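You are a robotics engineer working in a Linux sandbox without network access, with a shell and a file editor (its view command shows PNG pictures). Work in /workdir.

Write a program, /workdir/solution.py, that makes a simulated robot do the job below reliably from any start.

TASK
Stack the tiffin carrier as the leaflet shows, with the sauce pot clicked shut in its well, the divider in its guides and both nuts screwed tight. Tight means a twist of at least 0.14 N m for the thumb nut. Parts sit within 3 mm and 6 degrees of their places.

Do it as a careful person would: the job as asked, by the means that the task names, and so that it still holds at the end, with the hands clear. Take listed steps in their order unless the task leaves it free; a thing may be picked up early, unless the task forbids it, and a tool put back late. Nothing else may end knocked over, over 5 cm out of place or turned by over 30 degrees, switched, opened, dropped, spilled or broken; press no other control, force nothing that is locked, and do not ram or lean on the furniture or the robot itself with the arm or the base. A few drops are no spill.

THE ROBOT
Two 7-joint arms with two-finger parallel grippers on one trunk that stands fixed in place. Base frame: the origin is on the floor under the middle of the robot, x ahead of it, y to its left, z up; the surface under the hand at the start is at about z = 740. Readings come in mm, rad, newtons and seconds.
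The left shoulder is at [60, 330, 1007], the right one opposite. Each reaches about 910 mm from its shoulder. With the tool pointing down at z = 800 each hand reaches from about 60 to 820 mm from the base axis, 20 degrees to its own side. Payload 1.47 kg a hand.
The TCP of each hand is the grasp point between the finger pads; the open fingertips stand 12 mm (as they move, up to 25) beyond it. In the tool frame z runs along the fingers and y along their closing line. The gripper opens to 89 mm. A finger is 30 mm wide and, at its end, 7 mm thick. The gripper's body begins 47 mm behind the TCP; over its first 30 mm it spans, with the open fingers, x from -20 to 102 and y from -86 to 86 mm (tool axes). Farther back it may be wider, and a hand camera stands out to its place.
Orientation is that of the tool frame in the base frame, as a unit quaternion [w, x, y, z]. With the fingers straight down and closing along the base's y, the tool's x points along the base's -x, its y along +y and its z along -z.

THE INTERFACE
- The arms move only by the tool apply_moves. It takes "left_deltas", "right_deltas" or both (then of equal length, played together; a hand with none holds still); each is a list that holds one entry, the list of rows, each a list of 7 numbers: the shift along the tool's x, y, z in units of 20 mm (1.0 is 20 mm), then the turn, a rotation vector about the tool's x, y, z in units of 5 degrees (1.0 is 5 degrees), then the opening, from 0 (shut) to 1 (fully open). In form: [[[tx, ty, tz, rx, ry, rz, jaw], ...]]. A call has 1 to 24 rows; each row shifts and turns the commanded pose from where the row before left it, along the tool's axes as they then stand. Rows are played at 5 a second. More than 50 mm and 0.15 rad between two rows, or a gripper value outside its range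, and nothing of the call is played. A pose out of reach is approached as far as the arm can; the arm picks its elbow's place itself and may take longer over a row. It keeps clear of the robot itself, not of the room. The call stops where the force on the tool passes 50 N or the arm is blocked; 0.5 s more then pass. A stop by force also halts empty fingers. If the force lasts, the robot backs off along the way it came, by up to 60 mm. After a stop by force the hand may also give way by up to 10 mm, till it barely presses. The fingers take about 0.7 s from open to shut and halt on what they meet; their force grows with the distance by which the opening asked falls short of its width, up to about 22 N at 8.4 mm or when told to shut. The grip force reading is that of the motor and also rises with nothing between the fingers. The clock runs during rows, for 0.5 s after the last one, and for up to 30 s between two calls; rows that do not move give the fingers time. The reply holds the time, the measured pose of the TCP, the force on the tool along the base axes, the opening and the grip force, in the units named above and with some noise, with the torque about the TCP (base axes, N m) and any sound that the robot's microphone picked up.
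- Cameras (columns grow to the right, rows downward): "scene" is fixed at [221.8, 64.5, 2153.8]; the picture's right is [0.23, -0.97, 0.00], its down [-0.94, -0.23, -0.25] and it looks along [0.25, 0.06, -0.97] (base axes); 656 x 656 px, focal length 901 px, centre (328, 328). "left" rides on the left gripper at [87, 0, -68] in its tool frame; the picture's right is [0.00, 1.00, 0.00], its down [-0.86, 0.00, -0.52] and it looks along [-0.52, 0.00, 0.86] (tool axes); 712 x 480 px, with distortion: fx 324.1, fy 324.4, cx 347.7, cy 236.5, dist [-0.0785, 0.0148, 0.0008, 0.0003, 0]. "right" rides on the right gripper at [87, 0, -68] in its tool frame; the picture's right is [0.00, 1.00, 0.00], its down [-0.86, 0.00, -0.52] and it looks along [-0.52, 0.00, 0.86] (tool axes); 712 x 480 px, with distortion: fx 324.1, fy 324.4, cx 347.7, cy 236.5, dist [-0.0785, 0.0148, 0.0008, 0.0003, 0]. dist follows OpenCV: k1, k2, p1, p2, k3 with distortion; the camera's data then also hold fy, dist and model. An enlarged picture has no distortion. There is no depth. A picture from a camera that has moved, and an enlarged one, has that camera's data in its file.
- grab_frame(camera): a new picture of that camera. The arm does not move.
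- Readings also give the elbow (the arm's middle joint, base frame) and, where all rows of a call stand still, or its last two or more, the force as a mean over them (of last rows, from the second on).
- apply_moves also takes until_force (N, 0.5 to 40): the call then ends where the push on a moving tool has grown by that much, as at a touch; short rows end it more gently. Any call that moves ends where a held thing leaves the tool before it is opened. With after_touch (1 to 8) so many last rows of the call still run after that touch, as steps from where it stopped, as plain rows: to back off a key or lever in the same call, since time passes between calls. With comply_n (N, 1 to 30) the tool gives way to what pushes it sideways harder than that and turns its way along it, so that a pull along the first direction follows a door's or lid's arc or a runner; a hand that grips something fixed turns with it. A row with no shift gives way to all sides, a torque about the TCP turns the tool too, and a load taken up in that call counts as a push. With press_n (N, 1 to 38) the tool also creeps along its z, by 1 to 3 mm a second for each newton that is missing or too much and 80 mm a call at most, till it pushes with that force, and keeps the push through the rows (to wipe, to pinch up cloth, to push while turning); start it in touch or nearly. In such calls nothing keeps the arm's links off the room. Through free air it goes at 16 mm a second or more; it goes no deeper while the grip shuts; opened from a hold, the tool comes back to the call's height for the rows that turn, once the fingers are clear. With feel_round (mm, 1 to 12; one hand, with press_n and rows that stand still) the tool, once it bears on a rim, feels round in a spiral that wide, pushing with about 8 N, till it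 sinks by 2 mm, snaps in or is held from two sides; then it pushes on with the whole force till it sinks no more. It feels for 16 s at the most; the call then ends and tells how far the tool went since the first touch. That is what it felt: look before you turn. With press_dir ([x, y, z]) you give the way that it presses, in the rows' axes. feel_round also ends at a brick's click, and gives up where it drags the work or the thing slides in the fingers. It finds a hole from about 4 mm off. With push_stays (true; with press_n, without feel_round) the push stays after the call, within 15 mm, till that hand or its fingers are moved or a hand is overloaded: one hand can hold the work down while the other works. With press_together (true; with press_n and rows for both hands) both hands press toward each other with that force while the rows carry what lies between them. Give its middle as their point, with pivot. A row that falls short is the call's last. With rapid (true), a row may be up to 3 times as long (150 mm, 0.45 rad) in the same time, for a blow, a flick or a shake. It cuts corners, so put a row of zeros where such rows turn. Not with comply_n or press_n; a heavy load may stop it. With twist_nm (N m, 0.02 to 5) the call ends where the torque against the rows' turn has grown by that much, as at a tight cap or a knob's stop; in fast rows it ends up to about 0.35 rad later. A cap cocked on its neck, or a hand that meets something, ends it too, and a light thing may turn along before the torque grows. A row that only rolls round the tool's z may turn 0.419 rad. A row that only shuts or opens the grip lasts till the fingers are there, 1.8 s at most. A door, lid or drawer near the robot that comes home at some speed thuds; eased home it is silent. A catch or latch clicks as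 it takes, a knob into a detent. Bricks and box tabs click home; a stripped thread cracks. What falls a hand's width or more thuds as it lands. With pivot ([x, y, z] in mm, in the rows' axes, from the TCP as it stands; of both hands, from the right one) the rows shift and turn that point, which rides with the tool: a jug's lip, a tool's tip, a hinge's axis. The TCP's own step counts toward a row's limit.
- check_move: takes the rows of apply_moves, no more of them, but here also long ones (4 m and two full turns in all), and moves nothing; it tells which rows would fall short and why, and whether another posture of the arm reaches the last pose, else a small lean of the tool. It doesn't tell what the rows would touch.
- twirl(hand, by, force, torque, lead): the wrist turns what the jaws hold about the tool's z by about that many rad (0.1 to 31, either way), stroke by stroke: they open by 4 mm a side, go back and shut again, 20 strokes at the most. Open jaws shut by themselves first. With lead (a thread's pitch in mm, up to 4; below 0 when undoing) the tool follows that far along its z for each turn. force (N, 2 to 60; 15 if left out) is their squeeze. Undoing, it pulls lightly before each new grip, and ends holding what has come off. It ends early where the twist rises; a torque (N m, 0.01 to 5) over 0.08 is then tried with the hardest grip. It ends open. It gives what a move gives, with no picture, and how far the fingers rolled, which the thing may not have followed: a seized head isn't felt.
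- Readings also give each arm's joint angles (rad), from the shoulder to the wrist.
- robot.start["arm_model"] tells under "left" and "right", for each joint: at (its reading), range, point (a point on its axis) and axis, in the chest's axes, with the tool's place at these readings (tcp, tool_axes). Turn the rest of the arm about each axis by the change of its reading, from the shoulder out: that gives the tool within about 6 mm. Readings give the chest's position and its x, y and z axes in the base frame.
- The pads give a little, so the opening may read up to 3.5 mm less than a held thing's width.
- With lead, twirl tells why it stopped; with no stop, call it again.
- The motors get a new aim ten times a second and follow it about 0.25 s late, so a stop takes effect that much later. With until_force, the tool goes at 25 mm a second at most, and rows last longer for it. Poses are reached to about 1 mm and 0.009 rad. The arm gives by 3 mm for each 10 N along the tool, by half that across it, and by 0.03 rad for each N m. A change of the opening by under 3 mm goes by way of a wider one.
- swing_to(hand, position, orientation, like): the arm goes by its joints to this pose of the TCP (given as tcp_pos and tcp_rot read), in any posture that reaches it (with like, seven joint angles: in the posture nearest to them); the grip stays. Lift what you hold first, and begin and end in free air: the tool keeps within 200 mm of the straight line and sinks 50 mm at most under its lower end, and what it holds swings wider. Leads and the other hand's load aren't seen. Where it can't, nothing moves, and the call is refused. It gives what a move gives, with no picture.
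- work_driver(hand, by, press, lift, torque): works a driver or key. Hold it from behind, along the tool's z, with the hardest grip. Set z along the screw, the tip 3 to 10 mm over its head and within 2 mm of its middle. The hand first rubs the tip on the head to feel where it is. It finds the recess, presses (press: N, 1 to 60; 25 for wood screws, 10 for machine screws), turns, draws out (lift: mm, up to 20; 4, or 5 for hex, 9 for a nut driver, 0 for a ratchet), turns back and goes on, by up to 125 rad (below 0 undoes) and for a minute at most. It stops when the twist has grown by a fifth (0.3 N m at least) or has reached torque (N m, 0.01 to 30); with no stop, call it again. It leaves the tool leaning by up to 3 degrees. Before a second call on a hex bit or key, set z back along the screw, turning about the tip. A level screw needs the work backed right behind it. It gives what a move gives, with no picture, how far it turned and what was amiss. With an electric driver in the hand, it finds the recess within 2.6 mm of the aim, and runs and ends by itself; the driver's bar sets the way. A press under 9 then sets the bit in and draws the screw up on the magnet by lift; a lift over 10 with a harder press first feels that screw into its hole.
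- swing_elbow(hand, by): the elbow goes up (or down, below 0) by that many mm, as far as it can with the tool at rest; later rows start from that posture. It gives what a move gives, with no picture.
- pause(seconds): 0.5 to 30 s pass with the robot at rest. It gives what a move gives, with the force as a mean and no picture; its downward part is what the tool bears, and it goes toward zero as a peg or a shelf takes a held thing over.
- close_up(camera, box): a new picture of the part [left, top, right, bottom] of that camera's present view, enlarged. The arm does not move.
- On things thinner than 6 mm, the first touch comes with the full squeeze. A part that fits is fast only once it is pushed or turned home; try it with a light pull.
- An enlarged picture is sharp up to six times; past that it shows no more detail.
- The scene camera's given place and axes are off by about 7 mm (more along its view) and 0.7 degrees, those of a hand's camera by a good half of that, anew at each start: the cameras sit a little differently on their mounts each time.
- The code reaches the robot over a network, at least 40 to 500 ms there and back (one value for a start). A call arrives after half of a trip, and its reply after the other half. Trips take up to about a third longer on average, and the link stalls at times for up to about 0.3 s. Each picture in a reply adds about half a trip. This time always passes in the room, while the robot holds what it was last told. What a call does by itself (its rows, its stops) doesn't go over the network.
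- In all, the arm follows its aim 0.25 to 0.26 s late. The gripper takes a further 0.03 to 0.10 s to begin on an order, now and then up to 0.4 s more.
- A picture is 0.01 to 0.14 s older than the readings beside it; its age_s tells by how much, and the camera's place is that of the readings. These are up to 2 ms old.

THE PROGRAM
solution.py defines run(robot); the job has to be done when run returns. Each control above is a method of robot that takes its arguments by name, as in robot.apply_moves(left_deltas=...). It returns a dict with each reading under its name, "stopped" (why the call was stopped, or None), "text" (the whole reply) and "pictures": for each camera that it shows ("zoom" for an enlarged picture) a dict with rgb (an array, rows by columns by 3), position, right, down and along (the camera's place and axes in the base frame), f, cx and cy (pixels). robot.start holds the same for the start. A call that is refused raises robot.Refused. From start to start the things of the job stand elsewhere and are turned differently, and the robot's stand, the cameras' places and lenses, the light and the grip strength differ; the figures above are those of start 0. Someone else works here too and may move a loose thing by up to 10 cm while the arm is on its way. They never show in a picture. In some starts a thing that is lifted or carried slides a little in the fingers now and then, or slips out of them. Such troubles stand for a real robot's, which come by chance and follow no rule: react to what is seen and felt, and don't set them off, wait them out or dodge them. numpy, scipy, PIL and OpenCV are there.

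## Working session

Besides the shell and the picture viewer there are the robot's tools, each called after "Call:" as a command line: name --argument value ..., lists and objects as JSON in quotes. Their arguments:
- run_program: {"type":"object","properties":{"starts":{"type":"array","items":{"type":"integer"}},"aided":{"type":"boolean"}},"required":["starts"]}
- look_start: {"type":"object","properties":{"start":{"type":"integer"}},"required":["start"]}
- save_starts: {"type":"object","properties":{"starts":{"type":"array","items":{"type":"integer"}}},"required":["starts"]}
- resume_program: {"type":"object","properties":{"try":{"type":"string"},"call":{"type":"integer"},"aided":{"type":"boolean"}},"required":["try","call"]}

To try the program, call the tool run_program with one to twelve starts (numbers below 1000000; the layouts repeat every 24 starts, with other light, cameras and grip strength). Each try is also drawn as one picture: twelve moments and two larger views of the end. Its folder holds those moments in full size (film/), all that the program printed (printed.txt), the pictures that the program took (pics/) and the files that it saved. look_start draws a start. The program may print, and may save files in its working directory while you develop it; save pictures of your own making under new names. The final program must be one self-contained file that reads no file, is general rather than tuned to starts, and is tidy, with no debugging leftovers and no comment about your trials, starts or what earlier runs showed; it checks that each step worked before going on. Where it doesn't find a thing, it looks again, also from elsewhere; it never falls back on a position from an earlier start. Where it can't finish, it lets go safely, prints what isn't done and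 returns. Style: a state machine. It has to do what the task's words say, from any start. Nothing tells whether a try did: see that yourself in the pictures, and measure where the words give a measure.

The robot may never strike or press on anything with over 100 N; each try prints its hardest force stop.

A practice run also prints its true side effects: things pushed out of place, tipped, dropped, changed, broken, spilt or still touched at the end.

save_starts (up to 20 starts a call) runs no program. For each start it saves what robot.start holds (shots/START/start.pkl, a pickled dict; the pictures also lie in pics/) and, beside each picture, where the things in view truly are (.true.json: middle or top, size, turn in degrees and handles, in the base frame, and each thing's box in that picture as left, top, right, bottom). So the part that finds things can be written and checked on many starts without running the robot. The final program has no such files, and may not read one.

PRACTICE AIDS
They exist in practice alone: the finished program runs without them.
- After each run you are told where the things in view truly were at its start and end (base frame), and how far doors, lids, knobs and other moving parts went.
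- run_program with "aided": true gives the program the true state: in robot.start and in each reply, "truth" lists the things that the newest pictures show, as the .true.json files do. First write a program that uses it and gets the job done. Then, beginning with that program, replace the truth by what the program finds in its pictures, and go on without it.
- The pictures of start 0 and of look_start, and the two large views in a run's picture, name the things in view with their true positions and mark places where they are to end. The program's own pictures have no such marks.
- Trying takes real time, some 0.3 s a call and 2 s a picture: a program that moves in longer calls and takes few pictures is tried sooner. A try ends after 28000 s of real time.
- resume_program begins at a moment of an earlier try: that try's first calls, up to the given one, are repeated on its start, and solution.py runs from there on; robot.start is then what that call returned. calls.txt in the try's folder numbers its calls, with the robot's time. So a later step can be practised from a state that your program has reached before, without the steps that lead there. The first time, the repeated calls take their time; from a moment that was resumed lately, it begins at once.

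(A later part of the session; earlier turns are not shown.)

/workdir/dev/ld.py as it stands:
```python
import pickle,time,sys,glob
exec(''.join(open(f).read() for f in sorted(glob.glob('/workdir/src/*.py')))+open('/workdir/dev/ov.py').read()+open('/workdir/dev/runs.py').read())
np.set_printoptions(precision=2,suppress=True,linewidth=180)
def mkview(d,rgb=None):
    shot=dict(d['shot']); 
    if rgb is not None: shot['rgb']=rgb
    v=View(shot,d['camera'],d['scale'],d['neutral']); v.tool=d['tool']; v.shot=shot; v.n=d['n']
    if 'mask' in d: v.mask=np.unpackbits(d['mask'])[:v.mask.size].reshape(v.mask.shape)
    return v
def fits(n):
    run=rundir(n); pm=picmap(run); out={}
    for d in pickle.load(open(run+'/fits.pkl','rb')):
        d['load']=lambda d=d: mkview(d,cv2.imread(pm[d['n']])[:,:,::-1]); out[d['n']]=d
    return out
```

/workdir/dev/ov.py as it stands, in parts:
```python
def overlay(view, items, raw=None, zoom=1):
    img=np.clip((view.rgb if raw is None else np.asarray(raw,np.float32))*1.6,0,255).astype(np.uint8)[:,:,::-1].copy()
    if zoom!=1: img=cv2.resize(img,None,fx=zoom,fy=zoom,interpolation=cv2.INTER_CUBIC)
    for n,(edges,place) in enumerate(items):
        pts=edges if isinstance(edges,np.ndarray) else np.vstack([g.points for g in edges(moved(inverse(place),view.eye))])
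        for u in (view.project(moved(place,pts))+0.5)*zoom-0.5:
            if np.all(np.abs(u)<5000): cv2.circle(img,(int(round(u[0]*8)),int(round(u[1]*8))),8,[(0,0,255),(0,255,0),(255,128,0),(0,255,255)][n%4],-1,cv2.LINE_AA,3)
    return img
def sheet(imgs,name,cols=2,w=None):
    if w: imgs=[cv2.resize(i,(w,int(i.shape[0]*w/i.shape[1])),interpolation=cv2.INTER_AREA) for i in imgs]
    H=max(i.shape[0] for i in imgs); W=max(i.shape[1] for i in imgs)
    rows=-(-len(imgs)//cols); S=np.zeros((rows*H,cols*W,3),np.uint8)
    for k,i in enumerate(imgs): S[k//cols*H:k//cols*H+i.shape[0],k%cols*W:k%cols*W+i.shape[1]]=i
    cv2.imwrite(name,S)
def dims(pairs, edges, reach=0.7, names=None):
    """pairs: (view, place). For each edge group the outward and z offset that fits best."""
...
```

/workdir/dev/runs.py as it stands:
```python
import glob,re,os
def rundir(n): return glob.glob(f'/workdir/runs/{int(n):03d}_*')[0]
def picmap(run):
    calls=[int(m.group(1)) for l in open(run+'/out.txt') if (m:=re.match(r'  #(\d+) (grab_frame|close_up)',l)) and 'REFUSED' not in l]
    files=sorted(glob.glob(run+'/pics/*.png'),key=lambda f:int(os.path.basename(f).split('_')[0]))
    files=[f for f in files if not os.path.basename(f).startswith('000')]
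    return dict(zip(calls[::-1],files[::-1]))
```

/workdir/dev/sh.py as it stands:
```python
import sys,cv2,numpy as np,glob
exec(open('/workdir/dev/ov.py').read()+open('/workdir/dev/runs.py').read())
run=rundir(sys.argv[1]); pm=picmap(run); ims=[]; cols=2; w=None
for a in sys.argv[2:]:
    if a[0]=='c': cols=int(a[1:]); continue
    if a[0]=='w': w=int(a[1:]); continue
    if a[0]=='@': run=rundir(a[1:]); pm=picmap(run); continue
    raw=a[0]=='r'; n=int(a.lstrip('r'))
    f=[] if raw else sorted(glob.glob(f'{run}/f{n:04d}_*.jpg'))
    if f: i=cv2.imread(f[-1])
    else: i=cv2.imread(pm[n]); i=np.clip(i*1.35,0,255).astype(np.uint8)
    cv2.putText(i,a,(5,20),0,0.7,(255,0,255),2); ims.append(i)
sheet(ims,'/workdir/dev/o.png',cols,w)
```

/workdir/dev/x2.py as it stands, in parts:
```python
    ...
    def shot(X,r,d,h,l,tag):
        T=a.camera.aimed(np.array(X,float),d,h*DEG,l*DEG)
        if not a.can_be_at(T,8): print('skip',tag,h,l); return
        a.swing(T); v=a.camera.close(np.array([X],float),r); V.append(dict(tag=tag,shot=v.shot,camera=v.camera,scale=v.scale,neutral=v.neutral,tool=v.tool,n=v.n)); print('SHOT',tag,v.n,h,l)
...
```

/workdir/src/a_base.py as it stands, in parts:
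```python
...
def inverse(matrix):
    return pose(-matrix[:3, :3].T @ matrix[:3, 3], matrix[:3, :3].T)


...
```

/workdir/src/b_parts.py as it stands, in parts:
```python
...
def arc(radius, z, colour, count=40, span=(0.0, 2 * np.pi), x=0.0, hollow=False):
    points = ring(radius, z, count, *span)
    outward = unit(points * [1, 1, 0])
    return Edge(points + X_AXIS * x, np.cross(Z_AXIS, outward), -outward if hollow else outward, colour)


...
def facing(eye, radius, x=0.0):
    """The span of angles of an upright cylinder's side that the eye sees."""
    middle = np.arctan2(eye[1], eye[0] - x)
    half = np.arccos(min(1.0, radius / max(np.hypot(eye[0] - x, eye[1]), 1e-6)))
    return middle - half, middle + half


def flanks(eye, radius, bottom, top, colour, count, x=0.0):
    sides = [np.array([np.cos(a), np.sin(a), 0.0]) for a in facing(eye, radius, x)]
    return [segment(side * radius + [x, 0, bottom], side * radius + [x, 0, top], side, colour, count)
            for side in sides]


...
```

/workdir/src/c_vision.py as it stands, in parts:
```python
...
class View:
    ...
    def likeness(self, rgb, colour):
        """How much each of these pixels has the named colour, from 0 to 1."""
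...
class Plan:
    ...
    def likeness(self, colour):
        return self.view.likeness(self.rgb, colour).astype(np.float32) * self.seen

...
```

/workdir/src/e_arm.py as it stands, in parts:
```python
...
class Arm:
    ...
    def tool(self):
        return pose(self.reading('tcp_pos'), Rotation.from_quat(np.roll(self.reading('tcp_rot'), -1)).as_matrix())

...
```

```bash
cd /workdir; cat > dev/log.sh <<'E'
#!/bin/bash
# log.sh RUN [FROM [TO]] : compact log
f=$(ls -d /workdir/runs/$(printf %03d $1)_*)/out.txt
awk -v a=${2:-0} -v b=${3:-99999} '{ if (match($0,/^  #[0-9]+/)) n=substr($0,4,RLENGTH-3)+0; if (n>=a && n<=b) print }' $f | grep -v -E "grab_frame|close_up" | sed -E 's/the force on the tool changed by as much as was asked; the commanded pose is now the measured one/TOUCH/; s/ \(left hand\)//' | cut -c1-${W:-230}
E
chmod +x dev/log.sh; dev/log.sh 10 0 110 | grep -v '^  #'; dev/log.sh 10 111 | grep -v -E "swing|SPOT"
```

```text
== state_survey step 0 call 0
 SPOT #6 divider: 
 SPOT #9 divider: [719. 102.]
 SPOT #12 divider: 
 SPOT #6 handle: 
 SPOT #9 handle: 
 SPOT #12 handle: [ 770. -168.]
 SPOT #6 stopper: 
 SPOT #9 stopper: [474. 112.]
 SPOT #12 stopper: 
 SPOT #6 lid: [720. -49.]
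 SPOT #9 lid: [721. -44.]
 SPOT #12 lid: [719. -44.]
 SPOT #6 pink tin: 
 SPOT #9 pink tin: [ 550. -109.]
 SPOT #12 pink tin: 
 SPOT #6 green tin: [430. 408.]
 SPOT #9 green tin: 
 SPOT #12 green tin: 
 SPOT #6 yellow tin: 
 SPOT #9 yellow tin: [773. 338.]
 SPOT #12 yellow tin: 
 SPOT #6 nut: [536. 297.] [598. 353.]
 SPOT #9 nut: [598. 348.]
 SPOT #12 nut: 
 SPOT #6 frame: [608. 180.] [409. 416.] [792. 344.]
 SPOT #9 frame: [798. 368.] [606. 174.] [ 552. -127.]
 SPOT #12 frame: [ 534. -112.]
 SPOT #6 sauce pot: [788.  92.]
 SPOT #9 sauce pot: [786.  91.]
 SPOT #12 sauce pot: [788.  88.]
 SPOT #16 frame: [608. 177.] [794. 358.] [ 544. -140.]
 FIT measure frame_edges #17 at [607.98 177.92 740.  ] yaw 94.6 tilt 0.0 moved [-0.02  0.92  0.  ] [0.   0.   0.59] agree 0.54
 FIT measure frame_edges #17 at [608.59 178.02 734.45] yaw 94.6 tilt 0.3 moved [ 0.61  0.11 -5.55] [-0.27 -0.08 -0.01] agree 0.88
== state_calibrate step 0 call 17
 SPOT #22 green tin: [425. 408.]
 FIT measure tin_edges #23 at [425.06 408.13 740.  ] yaw 80.3 tilt 0.0 moved [0.06 0.63 0.  ] [0.   0.   0.35] agree 0.64
 FIT measure tin_edges #23 at [425.21 407.41 737.59] yaw 80.4 tilt 0.7 moved [ 0.15 -0.72 -2.41] [-0.42  0.5   0.02] agree 0.96
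 CAL 7 views agree 0.96 shift [ 5.1   0.12 -2.76] turn [-0.34 -0.23  0.04] scale 1.0000
 SPOT #49 pink tin: [ 546. -110.]
 FIT measure tin_edges #50 at [ 546.41 -111.3   740.  ] yaw 73.9 tilt 0.0 moved [-0.09 -0.8   0.  ] [ 0.    0.   -0.06] agree 0.88
 CAL 8 views agree 0.97 shift [ 2.54  4.52 -1.46] turn [-0.26  0.02 -0.  ] scale 0.9983
 SPOT #83 frame: [605. 176.] [791. 357.] [ 539. -144.]
 FIT measure frame_edges #84 at [605.2  174.85 740.  ] yaw 94.5 tilt 0.0 moved [ 0.2  -0.65  0.  ] [0.   0.   0.52] agree 0.77
== state_find step 0 call 84
 SPOT #89 green tin: [426. 404.]
 FIT measure tin_edges #90 at [426.62 404.01 740.  ] yaw 80.3 tilt 0.0 moved [ 0.12 -0.49  0.  ] [0.   0.   0.26] agree 0.96
== state_pick step 0 call 90
 PICK left lean 0 at [480.83 394.71 788.9 ] heading -100 gap 32.9 relay None
 FIT measure tin_edges #96 at [426.87 403.99 740.  ] yaw 80.3 tilt 0.0 moved [ 0.25 -0.02  0.  ] [ 0.  0. -0.] agree 0.98
 FIT measure_hold tin_edges #101 at [427.54 403.19 739.96] yaw 80.9 tilt 0.3 moved [ 0.67 -0.8  -0.04] [-0.24  0.09  0.63] agree 0.98
== state_align step 0 call 102
 FIT measure_hold tin_edges #107 at [723.39 182.   938.51] yaw -85.4 tilt 0.4 moved [-0.15 -0.3  -0.01] [-0.31 -0.4  -0.11] agree 0.91
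 FIT state_align posts #108 at [605.26 174.69 740.  ] yaw 94.4 tilt 0.0 moved [ 0.06 -0.16  0.  ] [ 0.   0.  -0.1] agree 0.82
== state_insert step 0 call 109
  #111 190s pause l [549.9, 170.3, 942.4] w4.9 F[0.04, -0.41, -1.6] M[-0.03, 0.1, -0.02]  
 FIT measure_hold tin_edges #112 at [603.71 173.57 894.55] yaw -85.4 tilt 0.5 moved [-0.38  0.    0.11] [-0.37 -0.09 -0.08] agree 0.95
  #113 192s apply2 l [551.6, 171.2, 938.7] w4.9 F[0.0, -0.4, -1.2] M[-0.01, 0.07, -0.02]  
  #114 194s apply10 l [551.7, 171.3, 928.6] w4.9 F[0.7, -0.6, -1.0] M[-0.05, 0.12, 0.0] {'until_force': 3} 
entry False 133.05815438233492
  #115 200s apply24 l [550.4, 172.8, 835.5] w4.9 F[0.0, -0.6, -1.4] M[-0.01, 0.09, -0.04] {'until_force': 8, 'comply_n': 2} 
  #116 202s apply8 l [550.4, 172.2, 804.2] w4.9 F[0.7, 0.6, -1.7] M[0.0, 0.07, 0.01] {'until_force': 8, 'comply_n': 2} 
slide False 8.653875009504873
  #117 205s apply17 l [550.7, 171.7, 796.5] w4.9 F[0.3, -0.1, 0.8] M[-0.07, 0.05, 0.03] {'until_force': 4} stopped in row 12: the force on the tool changed by as much as was asked; the commanded pose now lies on the row's line, as
  #118 206s pause l [550.2, 172.7, 796.3] w4.9 F[-0.02, -0.31, 0.18] M[-0.08, 0.04, -0.02]  
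seated at True 0.6888529065012108
  #120 208s apply2 l [550.2, 172.8, 796.3] w12.3 F[-0.03, -0.13, 0.22] M[-0.01, 0.0, 0.0]  
  #121 210s apply4 l [550.1, 171.3, 837.0] w12.3 F[-0.3, -0.7, -0.4] M[0.05, 0.03, 0.03]  
== state_check step 0 call 121
  #122 211s apply3 l [550.7, 171.6, 866.9] w12.3 F[0.3, 0.5, -0.1] M[0.0, 0.01, -0.03]  
  #123 212s pause l [550.8, 171.6, 866.6] w12.3 F[0.1, 0.1, -0.06] M[-0.02, -0.01, -0.01]  
 FIT state_check tin_edges #124 at [604.64 176.3  747.77] yaw -85.2 tilt 0.1 moved [-0.62  1.61 -0.23] [-0.    0.09  0.33] agree 0.89
== state_find step 1 call 124
  #125 215s apply7 l [550.9, 172.5, 1024.0] w12.3 F[-0.2, 0.5, -0.1] M[-0.01, -0.06, 0.0]  
  #127 219s apply1 l [753.0, 105.9, 1013.3] w12.3 F[-0.6, -0.3, 0.0] M[0.01, 0.03, -0.01]  
  #128 220s pause l [752.9, 106.1, 1013.5] w12.3 F[-0.21, -0.05, -0.02] M[-0.01, -0.02, 0.01]  
 FIT measure pot_edges #130 at [784.08  87.92 740.  ] yaw 90.0 tilt 0.0 moved [ 0.83 -0.33  0.  ] [0. 0. 0.] agree 0.79
== state_pick step 1 call 130
 PICK left lean 20 at [783.74  87.92 778.14] heading 0 gap 17.5 relay [580. -20.]
  #131 224s apply2 l [752.9, 106.1, 1013.5] w54.0 F[-0.15, -0.14, -0.09] M[0.01, 0.0, 0.02]  
  #132 224s apply1 l [752.8, 106.5, 1024.1] w54.0 F[0.2, -0.7, 0.8] M[0.01, -0.05, 0.0]  
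  #134 228s apply8 l [766.2, 85.1, 831.8] w54.0 F[-0.2, -0.3, 0.3] M[-0.02, 0.04, -0.02]  
  #135 230s pause l [766.0, 85.4, 831.4] w54.0 F[-0.12, 0.05, 0.06] M[0.06, -0.02, 0.02]  
 FIT measure pot_edges #136 at [784.52  88.2  740.  ] yaw 90.0 tilt 0.0 moved [0.44 0.28 0.  ] [0. 0. 0.] agree 0.86
  #137 231s apply2 l [771.4, 89.8, 810.2] w54.0 F[-0.6, 0.5, 0.2] M[0.02, -0.03, 0.04]  
  #138 233s apply7 l [783.2, 90.4, 777.2] w54.0 F[-0.1, -0.1, 0.4] M[0.03, 0.0, -0.03] {'until_force': 6} 
  #139 235s apply2 l [783.3, 90.5, 777.2] w35.2 F[0.14, 0.07, 0.23] M[0.0, 0.0, 0.01]  
  #140 236s pause l [783.3, 90.5, 777.2] w35.2 F[-0.09, 0.05, 0.2] M[0.01, 0.01, 0.0]  
 FIT measure_hold pot_edges #141 at [786.12  88.45 741.66] yaw 90.0 tilt 1.0 moved [1.6  0.25 1.66] [-0.94 -0.23  0.01] agree 0.77
  #142 238s apply4 l [783.0, 90.5, 801.2] w35.2 F[0.0, 0.7, 0.0] M[-0.01, -0.02, 0.02]  
== state_relay step 1 call 142
  #143 240s apply9 l [762.0, 96.9, 1023.4] w35.2 F[0.6, -0.3, -0.1] M[-0.01, 0.05, -0.02]  
  #145 245s apply8 l [578.2, -17.9, 837.4] w35.2 F[-0.4, -0.2, 0.1] M[0.01, -0.03, -0.01]  
  #146 246s pause l [578.0, -17.9, 837.3] w35.2 F[0.08, 0.21, 0.11] M[0.02, 0.01, -0.01]  
 FIT measure_hold pot_edges #147 at [581.07 -19.85 803.13] yaw 90.1 tilt 0.9 moved [0.89 0.25 1.41] [ 0.68 -0.42 -0.  ] agree 0.66
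  #148 248s apply5 l [575.8, -16.4, 782.4] w35.2 F[-0.1, 1.2, 2.2] M[-0.03, 0.0, 0.01]  
  #149 250s apply13 l [575.1, -17.9, 777.5] w35.2 F[-0.7, 0.5, 1.0] M[-0.04, 0.02, 0.02] {'until_force': 2} stopped in row 7: the force on the tool changed by as much as was asked; the commanded pose now lies on the row's line, as
  #150 252s apply2 l [575.6, -18.3, 777.6] w53.4 F[0.11, 0.7, 1.44] M[0.0, -0.01, 0.04]  
  #151 253s apply4 l [558.6, -18.0, 825.1] w53.4 F[0.8, 0.4, -0.3] M[0.03, -0.01, -0.01]  
== state_find step 1 call 151
  #152 256s apply8 l [558.0, -18.3, 1025.8] w53.4 F[-0.3, -0.2, -0.4] M[0.02, -0.04, -0.02]  
  #154 258s apply1 l [550.8, 3.4, 1013.7] w53.4 F[0.1, -0.7, -0.8] M[0.01, 0.04, -0.02]  
  #155 260s pause l [550.8, 3.3, 1013.8] w53.4 F[-0.19, 0.21, -0.21] M[0.01, -0.01, 0.0]  
 FIT measure pot_edges #157 at [575.85 -17.79 740.  ] yaw 180.0 tilt 0.0 moved [ 0.1  -0.29  0.  ] [0. 0. 0.] agree 0.79
== state_pick step 1 call 157
 PICK left lean 0 at [575.85 -17.79 774.49] heading 30 gap 19.1 relay None
  #158 262s apply2 l [550.8, 3.3, 1013.8] w53.4 F[0.08, 0.15, 0.12] M[0.02, 0.0, -0.02]  
  #159 263s apply1 l [549.7, 2.7, 1025.4] w53.4 F[0.3, -0.2, 0.0] M[0.04, 0.01, 0.0]  
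  #161 268s apply8 l [576.6, -16.0, 829.6] w53.4 F[1.1, 0.4, 0.0] M[0.0, -0.02, 0.01]  
  #162 269s pause l [576.4, -16.3, 829.8] w53.4 F[0.01, 0.0, 0.05] M[0.03, -0.05, 0.0]  
 FIT measure pot_edges #163 at [575.89 -18.1  740.  ] yaw 180.0 tilt 0.0 moved [ 0.04 -0.32  0.  ] [0. 0. 0.] agree 0.79
  #164 271s apply2 l [576.9, -17.1, 810.3] w53.4 F[-1.3, 0.2, 0.1] M[0.01, 0.05, 0.02]  
  #165 273s apply8 l [576.5, -18.9, 774.7] w53.4 F[0.3, -0.3, -0.7] M[0.0, -0.02, -0.01] {'until_force': 6} 
  #166 274s apply2 l [577.2, -18.4, 774.7] w35.7 F[0.25, 0.08, -0.1] M[-0.01, -0.02, -0.03]  
  #167 276s pause l [577.2, -18.4, 774.7] w35.7 F[0.16, 0.04, 0.08] M[0.0, 0.0, -0.03]  
 FIT measure_hold pot_edges #168 at [572.52 -20.56 736.91] yaw -179.9 tilt 1.5 moved [-3.37 -2.46 -3.09] [ 0.71 -1.28  0.12] agree 0.72
  #169 278s apply4 l [576.8, -18.5, 798.9] w35.7 F[-0.3, -0.4, 0.0] M[0.02, -0.03, 0.0]  
== state_align step 1 call 169
  #170 281s apply10 l [576.8, -18.6, 1024.6] w35.7 F[0.4, -0.4, 0.2] M[0.0, 0.0, -0.04]  
  #172 283s apply2 l [608.6, 177.9, 976.1] w35.7 F[-0.4, 0.6, -0.4] M[-0.03, 0.04, -0.02]  
  #173 284s pause l [608.4, 177.7, 975.8] w35.7 F[-0.29, -0.06, -0.01] M[0.01, -0.01, 0.02]  
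 FIT measure_hold pot_edges #174 at [604.93 175.64 937.82] yaw -174.9 tilt 0.2 moved [ 0.09 -0.12 -0.06] [-0.15 -0.14  0.07] agree 0.82
 FIT state_align tin_edges #175 at [604.27 175.98 747.77] yaw -85.4 tilt 0.1 moved [-0.38 -0.32  0.  ] [ 0.    0.   -0.11] agree 0.83
  #176 286s apply1 l [608.4, 177.7, 975.8] w35.7 F[-0.5, 0.0, 0.4] M[0.05, 0.01, -0.01]  
== state_insert step 1 call 176
  #177 290s apply13 l [607.9, 178.3, 806.8] w35.7 F[-0.4, -0.6, 1.4] M[0.0, 0.03, 0.01]  
  #178 291s pause l [607.8, 178.4, 806.8] w35.7 F[-0.03, 0.05, -0.1] M[0.03, 0.02, 0.01]  
 FIT measure_hold pot_edges #179 at [604.39 176.08 768.91] yaw -175.4 tilt 0.3 moved [ 0.15 -0.03  0.07] [0.12 0.1  0.  ] agree 0.84
  #180 292s apply2 l [608.8, 178.7, 801.2] w35.7 F[0.5, 0.5, -0.6] M[-0.02, 0.04, 0.04]  
  #181 295s apply10 l [608.7, 178.4, 794.2] w35.7 F[0.6, -0.1, 1.0] M[0.0, 0.02, -0.05] {'until_force': 3} stopped in row 10: the force on the tool changed by as much as was asked; the commanded pose now lies on the row's line, as
entry True 4.308888090357868
  #182 296s pause l [608.7, 178.4, 794.2] w35.7 F[0.22, -0.01, 0.01] M[-0.01, 0.01, 0.01]  
seated at True 4.308888090357868
  #184 298s apply2 l [608.7, 178.1, 794.2] w44.0 F[-0.12, 0.26, 0.07] M[-0.03, 0.01, 0.02]  
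  #185 300s apply4 l [607.9, 177.8, 833.6] w44.0 F[0.1, 0.3, 0.1] M[0.01, -0.01, -0.03]  
== state_check step 1 call 185
  #186 301s apply2 l [608.5, 177.2, 863.0] w44.0 F[-0.5, 0.6, -0.6] M[-0.02, 0.01, 0.0]  
  #187 302s pause l [608.8, 177.4, 863.1] w44.0 F[-0.16, 0.14, -0.02] M[-0.01, 0.0, -0.02]  
 FIT state_check pot_edges #188 at [603.39 175.7  751.63] yaw -175.4 tilt 1.5 moved [-0.88 -0.29 -0.37] [ 0.66 -1.3  -0.  ] agree 0.82
== state_find step 2 call 188
  #189 305s apply7 l [608.3, 177.3, 1024.4] w44.0 F[0.5, 0.6, 0.0] M[0.01, 0.0, 0.03]  
  #191 308s apply1 l [442.1, 131.4, 1015.3] w44.0 F[0.7, -0.4, -0.4] M[0.0, 0.02, 0.0]  
  #192 310s pause l [442.2, 131.7, 1014.9] w44.0 F[-0.07, -0.13, -0.13] M[0.02, -0.03, -0.02]  
 FIT measure stopper_edges #194 at [470.32 109.98 740.  ] yaw 135.0 tilt 0.0 moved [-0.06 -0.39  0.  ] [0. 0. 0.] agree 0.72
== state_pick step 2 call 194
 PICK left lean 0 at [470.32 109.98 771.79] heading 0 gap 26.5 relay None
  #195 312s apply2 l [442.2, 131.7, 1014.9] w54.1 F[0.08, 0.12, -0.08] M[0.01, -0.02, -0.02]  
  #196 313s apply1 l [441.8, 131.9, 1025.7] w54.1 F[0.6, 0.7, 0.1] M[-0.02, 0.0, 0.0]  
  #198 318s apply8 l [470.8, 110.7, 827.3] w54.1 F[0.4, -0.8, 1.5] M[-0.03, -0.03, -0.03]  
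  #199 319s pause l [469.7, 110.0, 827.2] w54.1 F[-0.16, -0.17, -0.08] M[-0.01, 0.01, 0.0]  
 FIT measure stopper_edges #200 at [470.78 109.61 740.  ] yaw 135.0 tilt 0.0 moved [ 0.46 -0.37  0.  ] [0. 0. 0.] agree 0.88
  #201 320s apply2 l [470.9, 109.4, 806.2] w54.1 F[0.3, -0.1, -0.9] M[0.01, -0.04, -0.02]  
  #202 322s apply7 l [471.5, 109.1, 771.5] w54.1 F[0.2, -0.7, -0.6] M[-0.03, 0.01, 0.02] {'until_force': 6} 
  #203 324s apply2 l [471.3, 109.4, 771.8] w36.2 F[0.09, -0.03, -0.04] M[0.0, 0.02, -0.01]  
  #204 325s pause l [471.3, 109.4, 771.8] w36.2 F[-0.12, 0.27, 0.19] M[0.02, -0.02, 0.0]  
 FIT measure_hold stopper_edges #205 at [470.02 109.49 739.43] yaw 135.0 tilt 2.1 moved [-0.76 -0.12 -0.57] [ 1.56 -1.45  0.01] agree 1.00
  #206 327s apply4 l [471.8, 108.9, 795.4] w36.2 F[-0.2, 0.3, 0.3] M[-0.07, -0.02, -0.01]  
== state_align step 2 call 206
  #207 330s apply10 l [469.6, 110.0, 1025.0] w36.2 F[-0.5, -0.4, 0.3] M[0.01, -0.01, -0.04]  
  #209 333s apply3 l [604.0, 175.1, 970.3] w36.2 F[0.4, 0.2, -0.1] M[0.0, -0.01, -0.02]  
  #210 334s pause l [604.0, 175.6, 970.9] w36.2 F[0.21, -0.07, 0.14] M[0.03, 0.03, 0.01]  
 FIT measure_hold stopper_edges #211 at [603.58 175.41 938.25] yaw 169.8 tilt 0.6 moved [-0.24 -0.14 -0.25] [ 0.21 -0.36  0.  ] agree 0.95
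 FIT state_align pot_edges #212 at [603.29 175.81 751.63] yaw -175.4 tilt 1.5 moved [-0.1   0.11  0.  ] [0. 0. 0.] agree 0.87
  #213 336s apply1 l [602.9, 175.6, 971.8] w36.2 F[-1.3, -0.2, 0.1] M[-0.01, -0.03, -0.01]  
== state_insert step 2 call 213
  #214 339s apply12 l [603.0, 177.2, 818.1] w36.2 F[0.6, 0.2, -0.6] M[-0.03, 0.02, 0.0]  
  #215 340s pause l [603.0, 177.3, 818.1] w36.2 F[0.41, -0.04, 0.06] M[-0.03, -0.01, -0.02]  
 FIT measure_hold stopper_edges #216 at [602.88 177.27 785.5 ] yaw 169.9 tilt 0.1 moved [ 0.   -0.01  0.05] [ 0.03 -0.07  0.  ] agree 0.98
  #217 342s apply2 l [603.8, 177.0, 813.6] w36.2 F[-0.2, -0.4, 0.6] M[-0.05, -0.02, -0.02]  
  #218 345s apply10 l [603.0, 175.3, 805.3] w36.2 F[0.3, -0.1, 0.3] M[-0.01, -0.04, -0.03] {'until_force': 3} 
entry False 1.9991374677493923
  #219 347s apply10 l [603.8, 175.8, 803.1] w36.2 F[0.1, -0.3, 0.6] M[-0.01, 0.04, -0.01] {'until_force': 4} heard: snap | stopped in row 7: the force on the tool changed by as much as was asked; the commanded pose now lies on the
  #220 348s pause l [603.8, 175.8, 803.1] w36.2 F[-0.16, 0.16, 1.22] M[-0.02, 0.01, 0.06]  
seated at True -0.20048779474791445
  #222 349s apply2 l [603.5, 175.7, 802.9] w43.6 F[-0.18, 0.08, 0.27] M[-0.02, 0.02, -0.02]  
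  #223 351s apply4 l [603.0, 176.8, 842.8] w43.6 F[0.1, 0.0, 0.2] M[-0.05, -0.02, 0.01]  
== state_press step 2 call 223
  #224 353s apply2 l [602.9, 176.4, 842.4] w0.2 F[0.17, 0.21, 0.19] M[-0.02, -0.01, 0.02]  
  #225 354s apply3 l [602.2, 175.9, 819.7] w0.2 F[0.0, 0.0, 0.6] M[-0.02, 0.0, 0.02]  
  #226 357s apply12 l [603.1, 175.0, 811.0] w0.2 F[-0.3, 0.5, 1.6] M[0.0, -0.01, -0.01] {'until_force': 3} stopped in row 12: the force on the tool changed by as much as was asked; the commanded pose now lies on the row's line, as
  #227 359s apply3 l [603.9, 175.7, 810.8] w0.2 F[-0.6, -1.6, 3.8] M[-0.03, 0.1, 0.02]  
  #228 360s pause l [604.0, 175.8, 810.8] w0.2 F[-0.7, -0.6, 3.61] M[-0.07, 0.06, -0.01]  
  #229 361s apply3 l [604.1, 175.6, 810.6] w0.2 F[-0.5, -1.0, 7.4] M[-0.09, 0.1, 0.04]  
  #230 362s pause l [604.2, 175.6, 810.6] w0.2 F[-1.35, -0.71, 7.08] M[-0.09, 0.09, 0.01]  
  #231 364s apply3 l [604.2, 175.4, 810.5] w0.2 F[-0.5, 0.2, 8.8] M[-0.13, 0.12, 0.02]  
  #232 365s pause l [604.2, 175.4, 810.5] w0.2 F[-1.14, -0.61, 8.66] M[-0.1, 0.15, 0.05]  
  #233 366s apply3 l [604.2, 174.8, 809.9] w0.2 F[-4.4, -1.0, 13.8] M[-0.05, 0.2, -0.01]  
  #234 368s pause l [604.7, 175.0, 810.2] w0.2 F[-1.68, -0.84, 11.99] M[-0.14, 0.19, -0.01]  
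  #235 369s apply3 l [604.7, 175.1, 810.2] w0.2 F[-1.2, -0.5, 11.9] M[-0.14, 0.16, 0.01]  
  #236 370s pause l [604.8, 175.0, 810.3] w0.2 F[-1.4, -0.46, 13.35] M[-0.1, 0.22, 0.0]  
  #237 372s apply3 l [604.9, 175.0, 810.2] w0.2 F[-2.2, -1.4, 15.1] M[-0.13, 0.19, 0.01]  
  #238 373s pause l [604.9, 175.1, 810.2] w0.2 F[-1.79, -1.36, 14.6] M[-0.15, 0.23, -0.03]  
  #239 374s apply3 l [605.6, 175.0, 810.1] w0.2 F[-5.1, -1.6, 17.6] M[-0.17, 0.31, 0.0]  
  #240 375s pause l [605.9, 175.0, 810.1] w0.2 F[-3.55, -1.42, 17.22] M[-0.14, 0.36, 0.0]  
  #241 377s apply3 l [606.1, 174.9, 809.9] w0.2 F[-4.4, -1.1, 22.0] M[-0.2, 0.33, 0.0]  
  #242 378s pause l [606.1, 174.8, 810.0] w0.2 F[-4.31, -1.09, 20.62] M[-0.14, 0.28, -0.02]  
  #243 379s apply3 l [606.4, 174.8, 809.9] w0.2 F[-4.9, -0.3, 22.4] M[-0.2, 0.37, -0.01]  
  #244 381s pause l [606.5, 174.8, 809.8] w0.2 F[-5.39, -1.04, 21.94] M[-0.06, 0.39, -0.01]  
  #245 382s apply3 l [606.6, 174.8, 809.8] w0.2 F[-7.0, -0.6, 27.6] M[-0.19, 0.22, 0.0]  
  #246 383s pause l [606.6, 174.7, 809.8] w0.2 F[-6.28, -1.0, 24.15] M[-0.15, 0.1, 0.01]  
  #247 385s apply5 l [600.1, 176.4, 837.2] w0.2 F[-0.1, 0.0, 0.0] M[-0.03, 0.02, 0.0]  
== state_check step 2 call 247
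  #248 386s apply2 l [600.0, 176.4, 866.3] w0.2 F[0.0, 0.8, -0.8] M[-0.01, 0.02, 0.02]  
  #249 387s pause l [600.0, 176.8, 865.8] w0.2 F[0.0, -0.28, -0.08] M[0.01, 0.0, -0.01]  
 FIT state_check stopper_edges #250 at [605.56 176.3  770.61] yaw 169.6 tilt 2.7 moved [ 2.27  0.5  -0.09] [ 1.84 -1.91 -0.  ] agree 0.99
== state_find step 3 call 250
  #251 390s apply7 l [601.5, 176.7, 1025.0] w0.2 F[-0.2, 0.4, -0.6] M[-0.04, -0.01, -0.03]  
  #253 393s apply1 l [735.0, 340.4, 1013.0] w0.2 F[-0.7, -1.1, 0.1] M[-0.01, -0.01, -0.03]  
  #254 394s pause l [735.2, 340.2, 1013.4] w0.2 F[-0.16, -0.25, 0.13] M[0.0, 0.03, -0.02]  
 FIT measure tin_edges #256 at [773.61 335.49 740.  ] yaw 93.5 tilt 0.0 moved [-0.39 -1.01  0.  ] [ 0.    0.   -0.52] agree 0.91
== state_pick step 3 call 256
 PICK left lean 0 at [724.4  360.05 788.9 ] heading 63 gap 30.6 relay None
  #257 397s apply2 l [735.1, 340.3, 1013.4] w22.3 F[0.07, -0.1, 0.15] M[-0.01, 0.03, -0.02]  
  #258 398s apply1 l [734.7, 341.1, 1024.5] w22.3 F[0.4, -0.5, -0.5] M[0.0, -0.02, 0.03]  
!! TROUBLE state_pick the left arm has no clear way to [ 706.  359. 1025.]
Traceback (most recent call last):
  File "solution.py", line 1703, in run
    (EXPERIMENT or Job.run)(job)
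    ~~~~~~~~~~~~~~~~~~~~~~~^^^^^
  File "solution.py", line 1332, in run
    self.state = getattr(self, 'state_' + self.state.name.lower())()
                 ~~~~~~~~~~~~~~~~~~~~~~~~~~~~~~~~~~~~~~~~~~~~~~~~~^^
  File "solution.py", line 1690, in g
    try: return f(job)
                ~^^^^^
  File "solution.py", line 1438, in state_pick
    arm.travel(pick.hover(self.place))
    ~~~~~~~~~~^^^^^^^^^^^^^^^^^^^^^^^^
  File "solution.py", line 1134, in travel
    raise Trouble(f'the {self.side} arm has no clear way to {np.round(goal[:3, 3])}')
<run_path>.Trouble: the left arm has no clear way to [ 706.  359. 1025.]
```

```bash
cd /workdir; python3 dev/sh.py 10 141 168 179 205 216 188
```

```text
(no output)
```

View /workdir/dev/o.png

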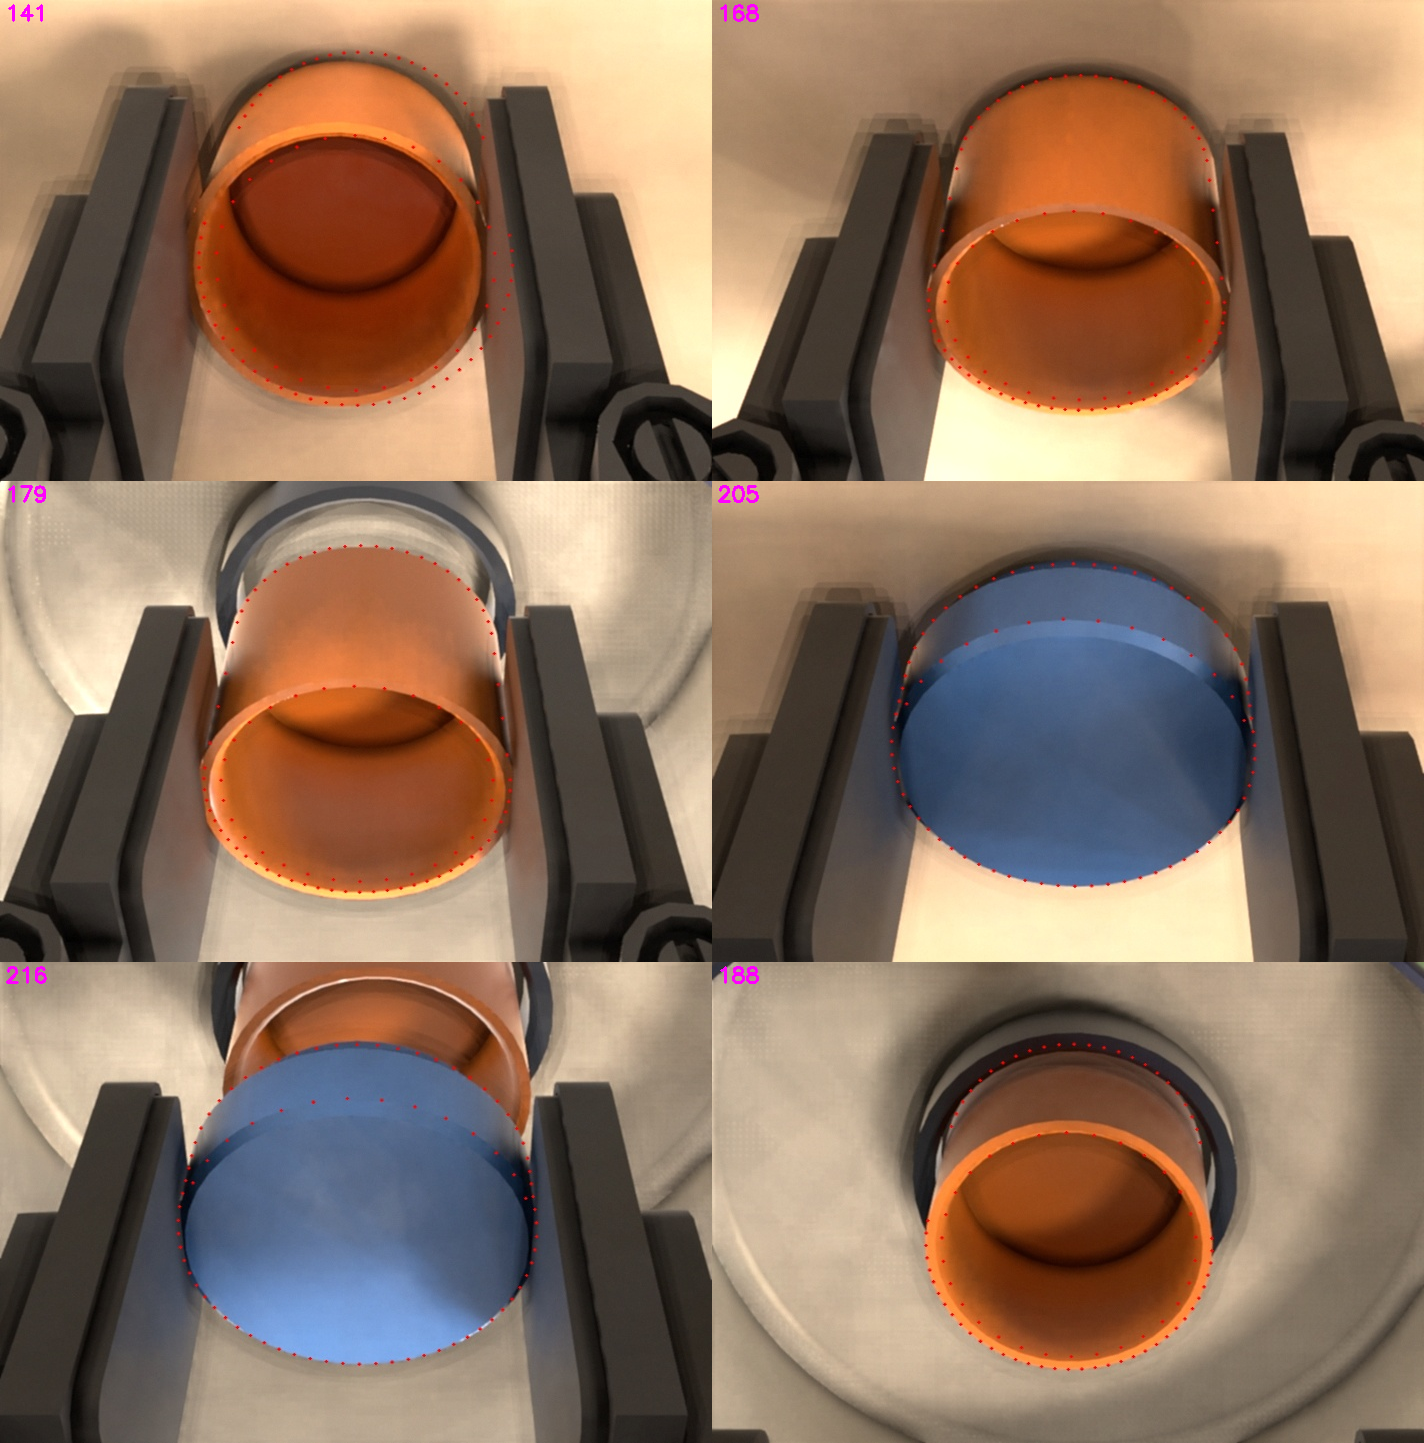

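```bash
cd /workdir; cat > dev/m8.py <<'E'
exec(open('/workdir/dev/ld.py').read())
F=fits(10); ims=[]; pairs=[]
def pe(eye):
    f,l=facing(eye,18)
    return [arc(18,25,'any',36,(l,f+2*np.pi)),arc(18,25,'any',20,(f,l)),arc(18,0,'orange',24,(f,l)),arc(16.5,25,'any',40)]+flanks(eye,18,0,25,'orange',6)
for n in(130,136,157,163,168):
    d=F[n]; v=d['load'](); P=d['place']
    if n==168: P=d['guess']; h=inverse(v.tool)@P; print(h[:3,3]); h[1,3]=0; P=v.tool@h
    pairs.append((v,P)); o=overlay(v,[(pe,P)],v.shot['rgb']/1.3)
    ims.append(o)
ims.append(cv2.cvtColor((v.likeness(v.rgb,'orange')*255).astype(np.uint8),cv2.COLOR_GRAY2BGR))
dims(pairs[:4],pe,0.5); dims(pairs[4:],pe,0.5)
sheet(ims,'dev/o.png',2)
E
python3 dev/m8.py
```

```text
[-0.92 -0.9  34.7 ]
0 [ 8.8  4.7 25. ] out -0.00 dz -0.04 rms 0.24 144
1 [-11.4  -6.1  25. ] out -0.01 dz -0.06 rms 0.28 80
2 [-11.4  -6.1   0. ] out -0.22 dz -0.42 rms 0.57 96
3 [-0.  0. 25.] out 0.13 dz 0.30 rms 0.57 160
4 [-11.5  13.8  12.5] out 0.01 dz 0.00 rms 0.29 24
5 [  5.1 -17.3  12.5] out 0.03 dz 0.00 rms 0.13 24
0 [ 8.9  4.5 25. ] out -0.07 dz -0.08 rms 0.52 21
1 [-11.5  -5.9  25. ] out -0.15 dz -0.22 rms 0.48 14
2 [-11.5  -5.9   0. ] out 0.07 dz 0.14 rms 0.68 24
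3 [-0.  0. 25.] out -0.04 dz 0.01 rms 0.72 30
4 [-11.2  14.1  12.5] out -0.06 dz 0.00 rms 0.00 1
5 [  4.8 -17.3  12.5] out -0.20 dz 0.00 rms 0.14 2
```

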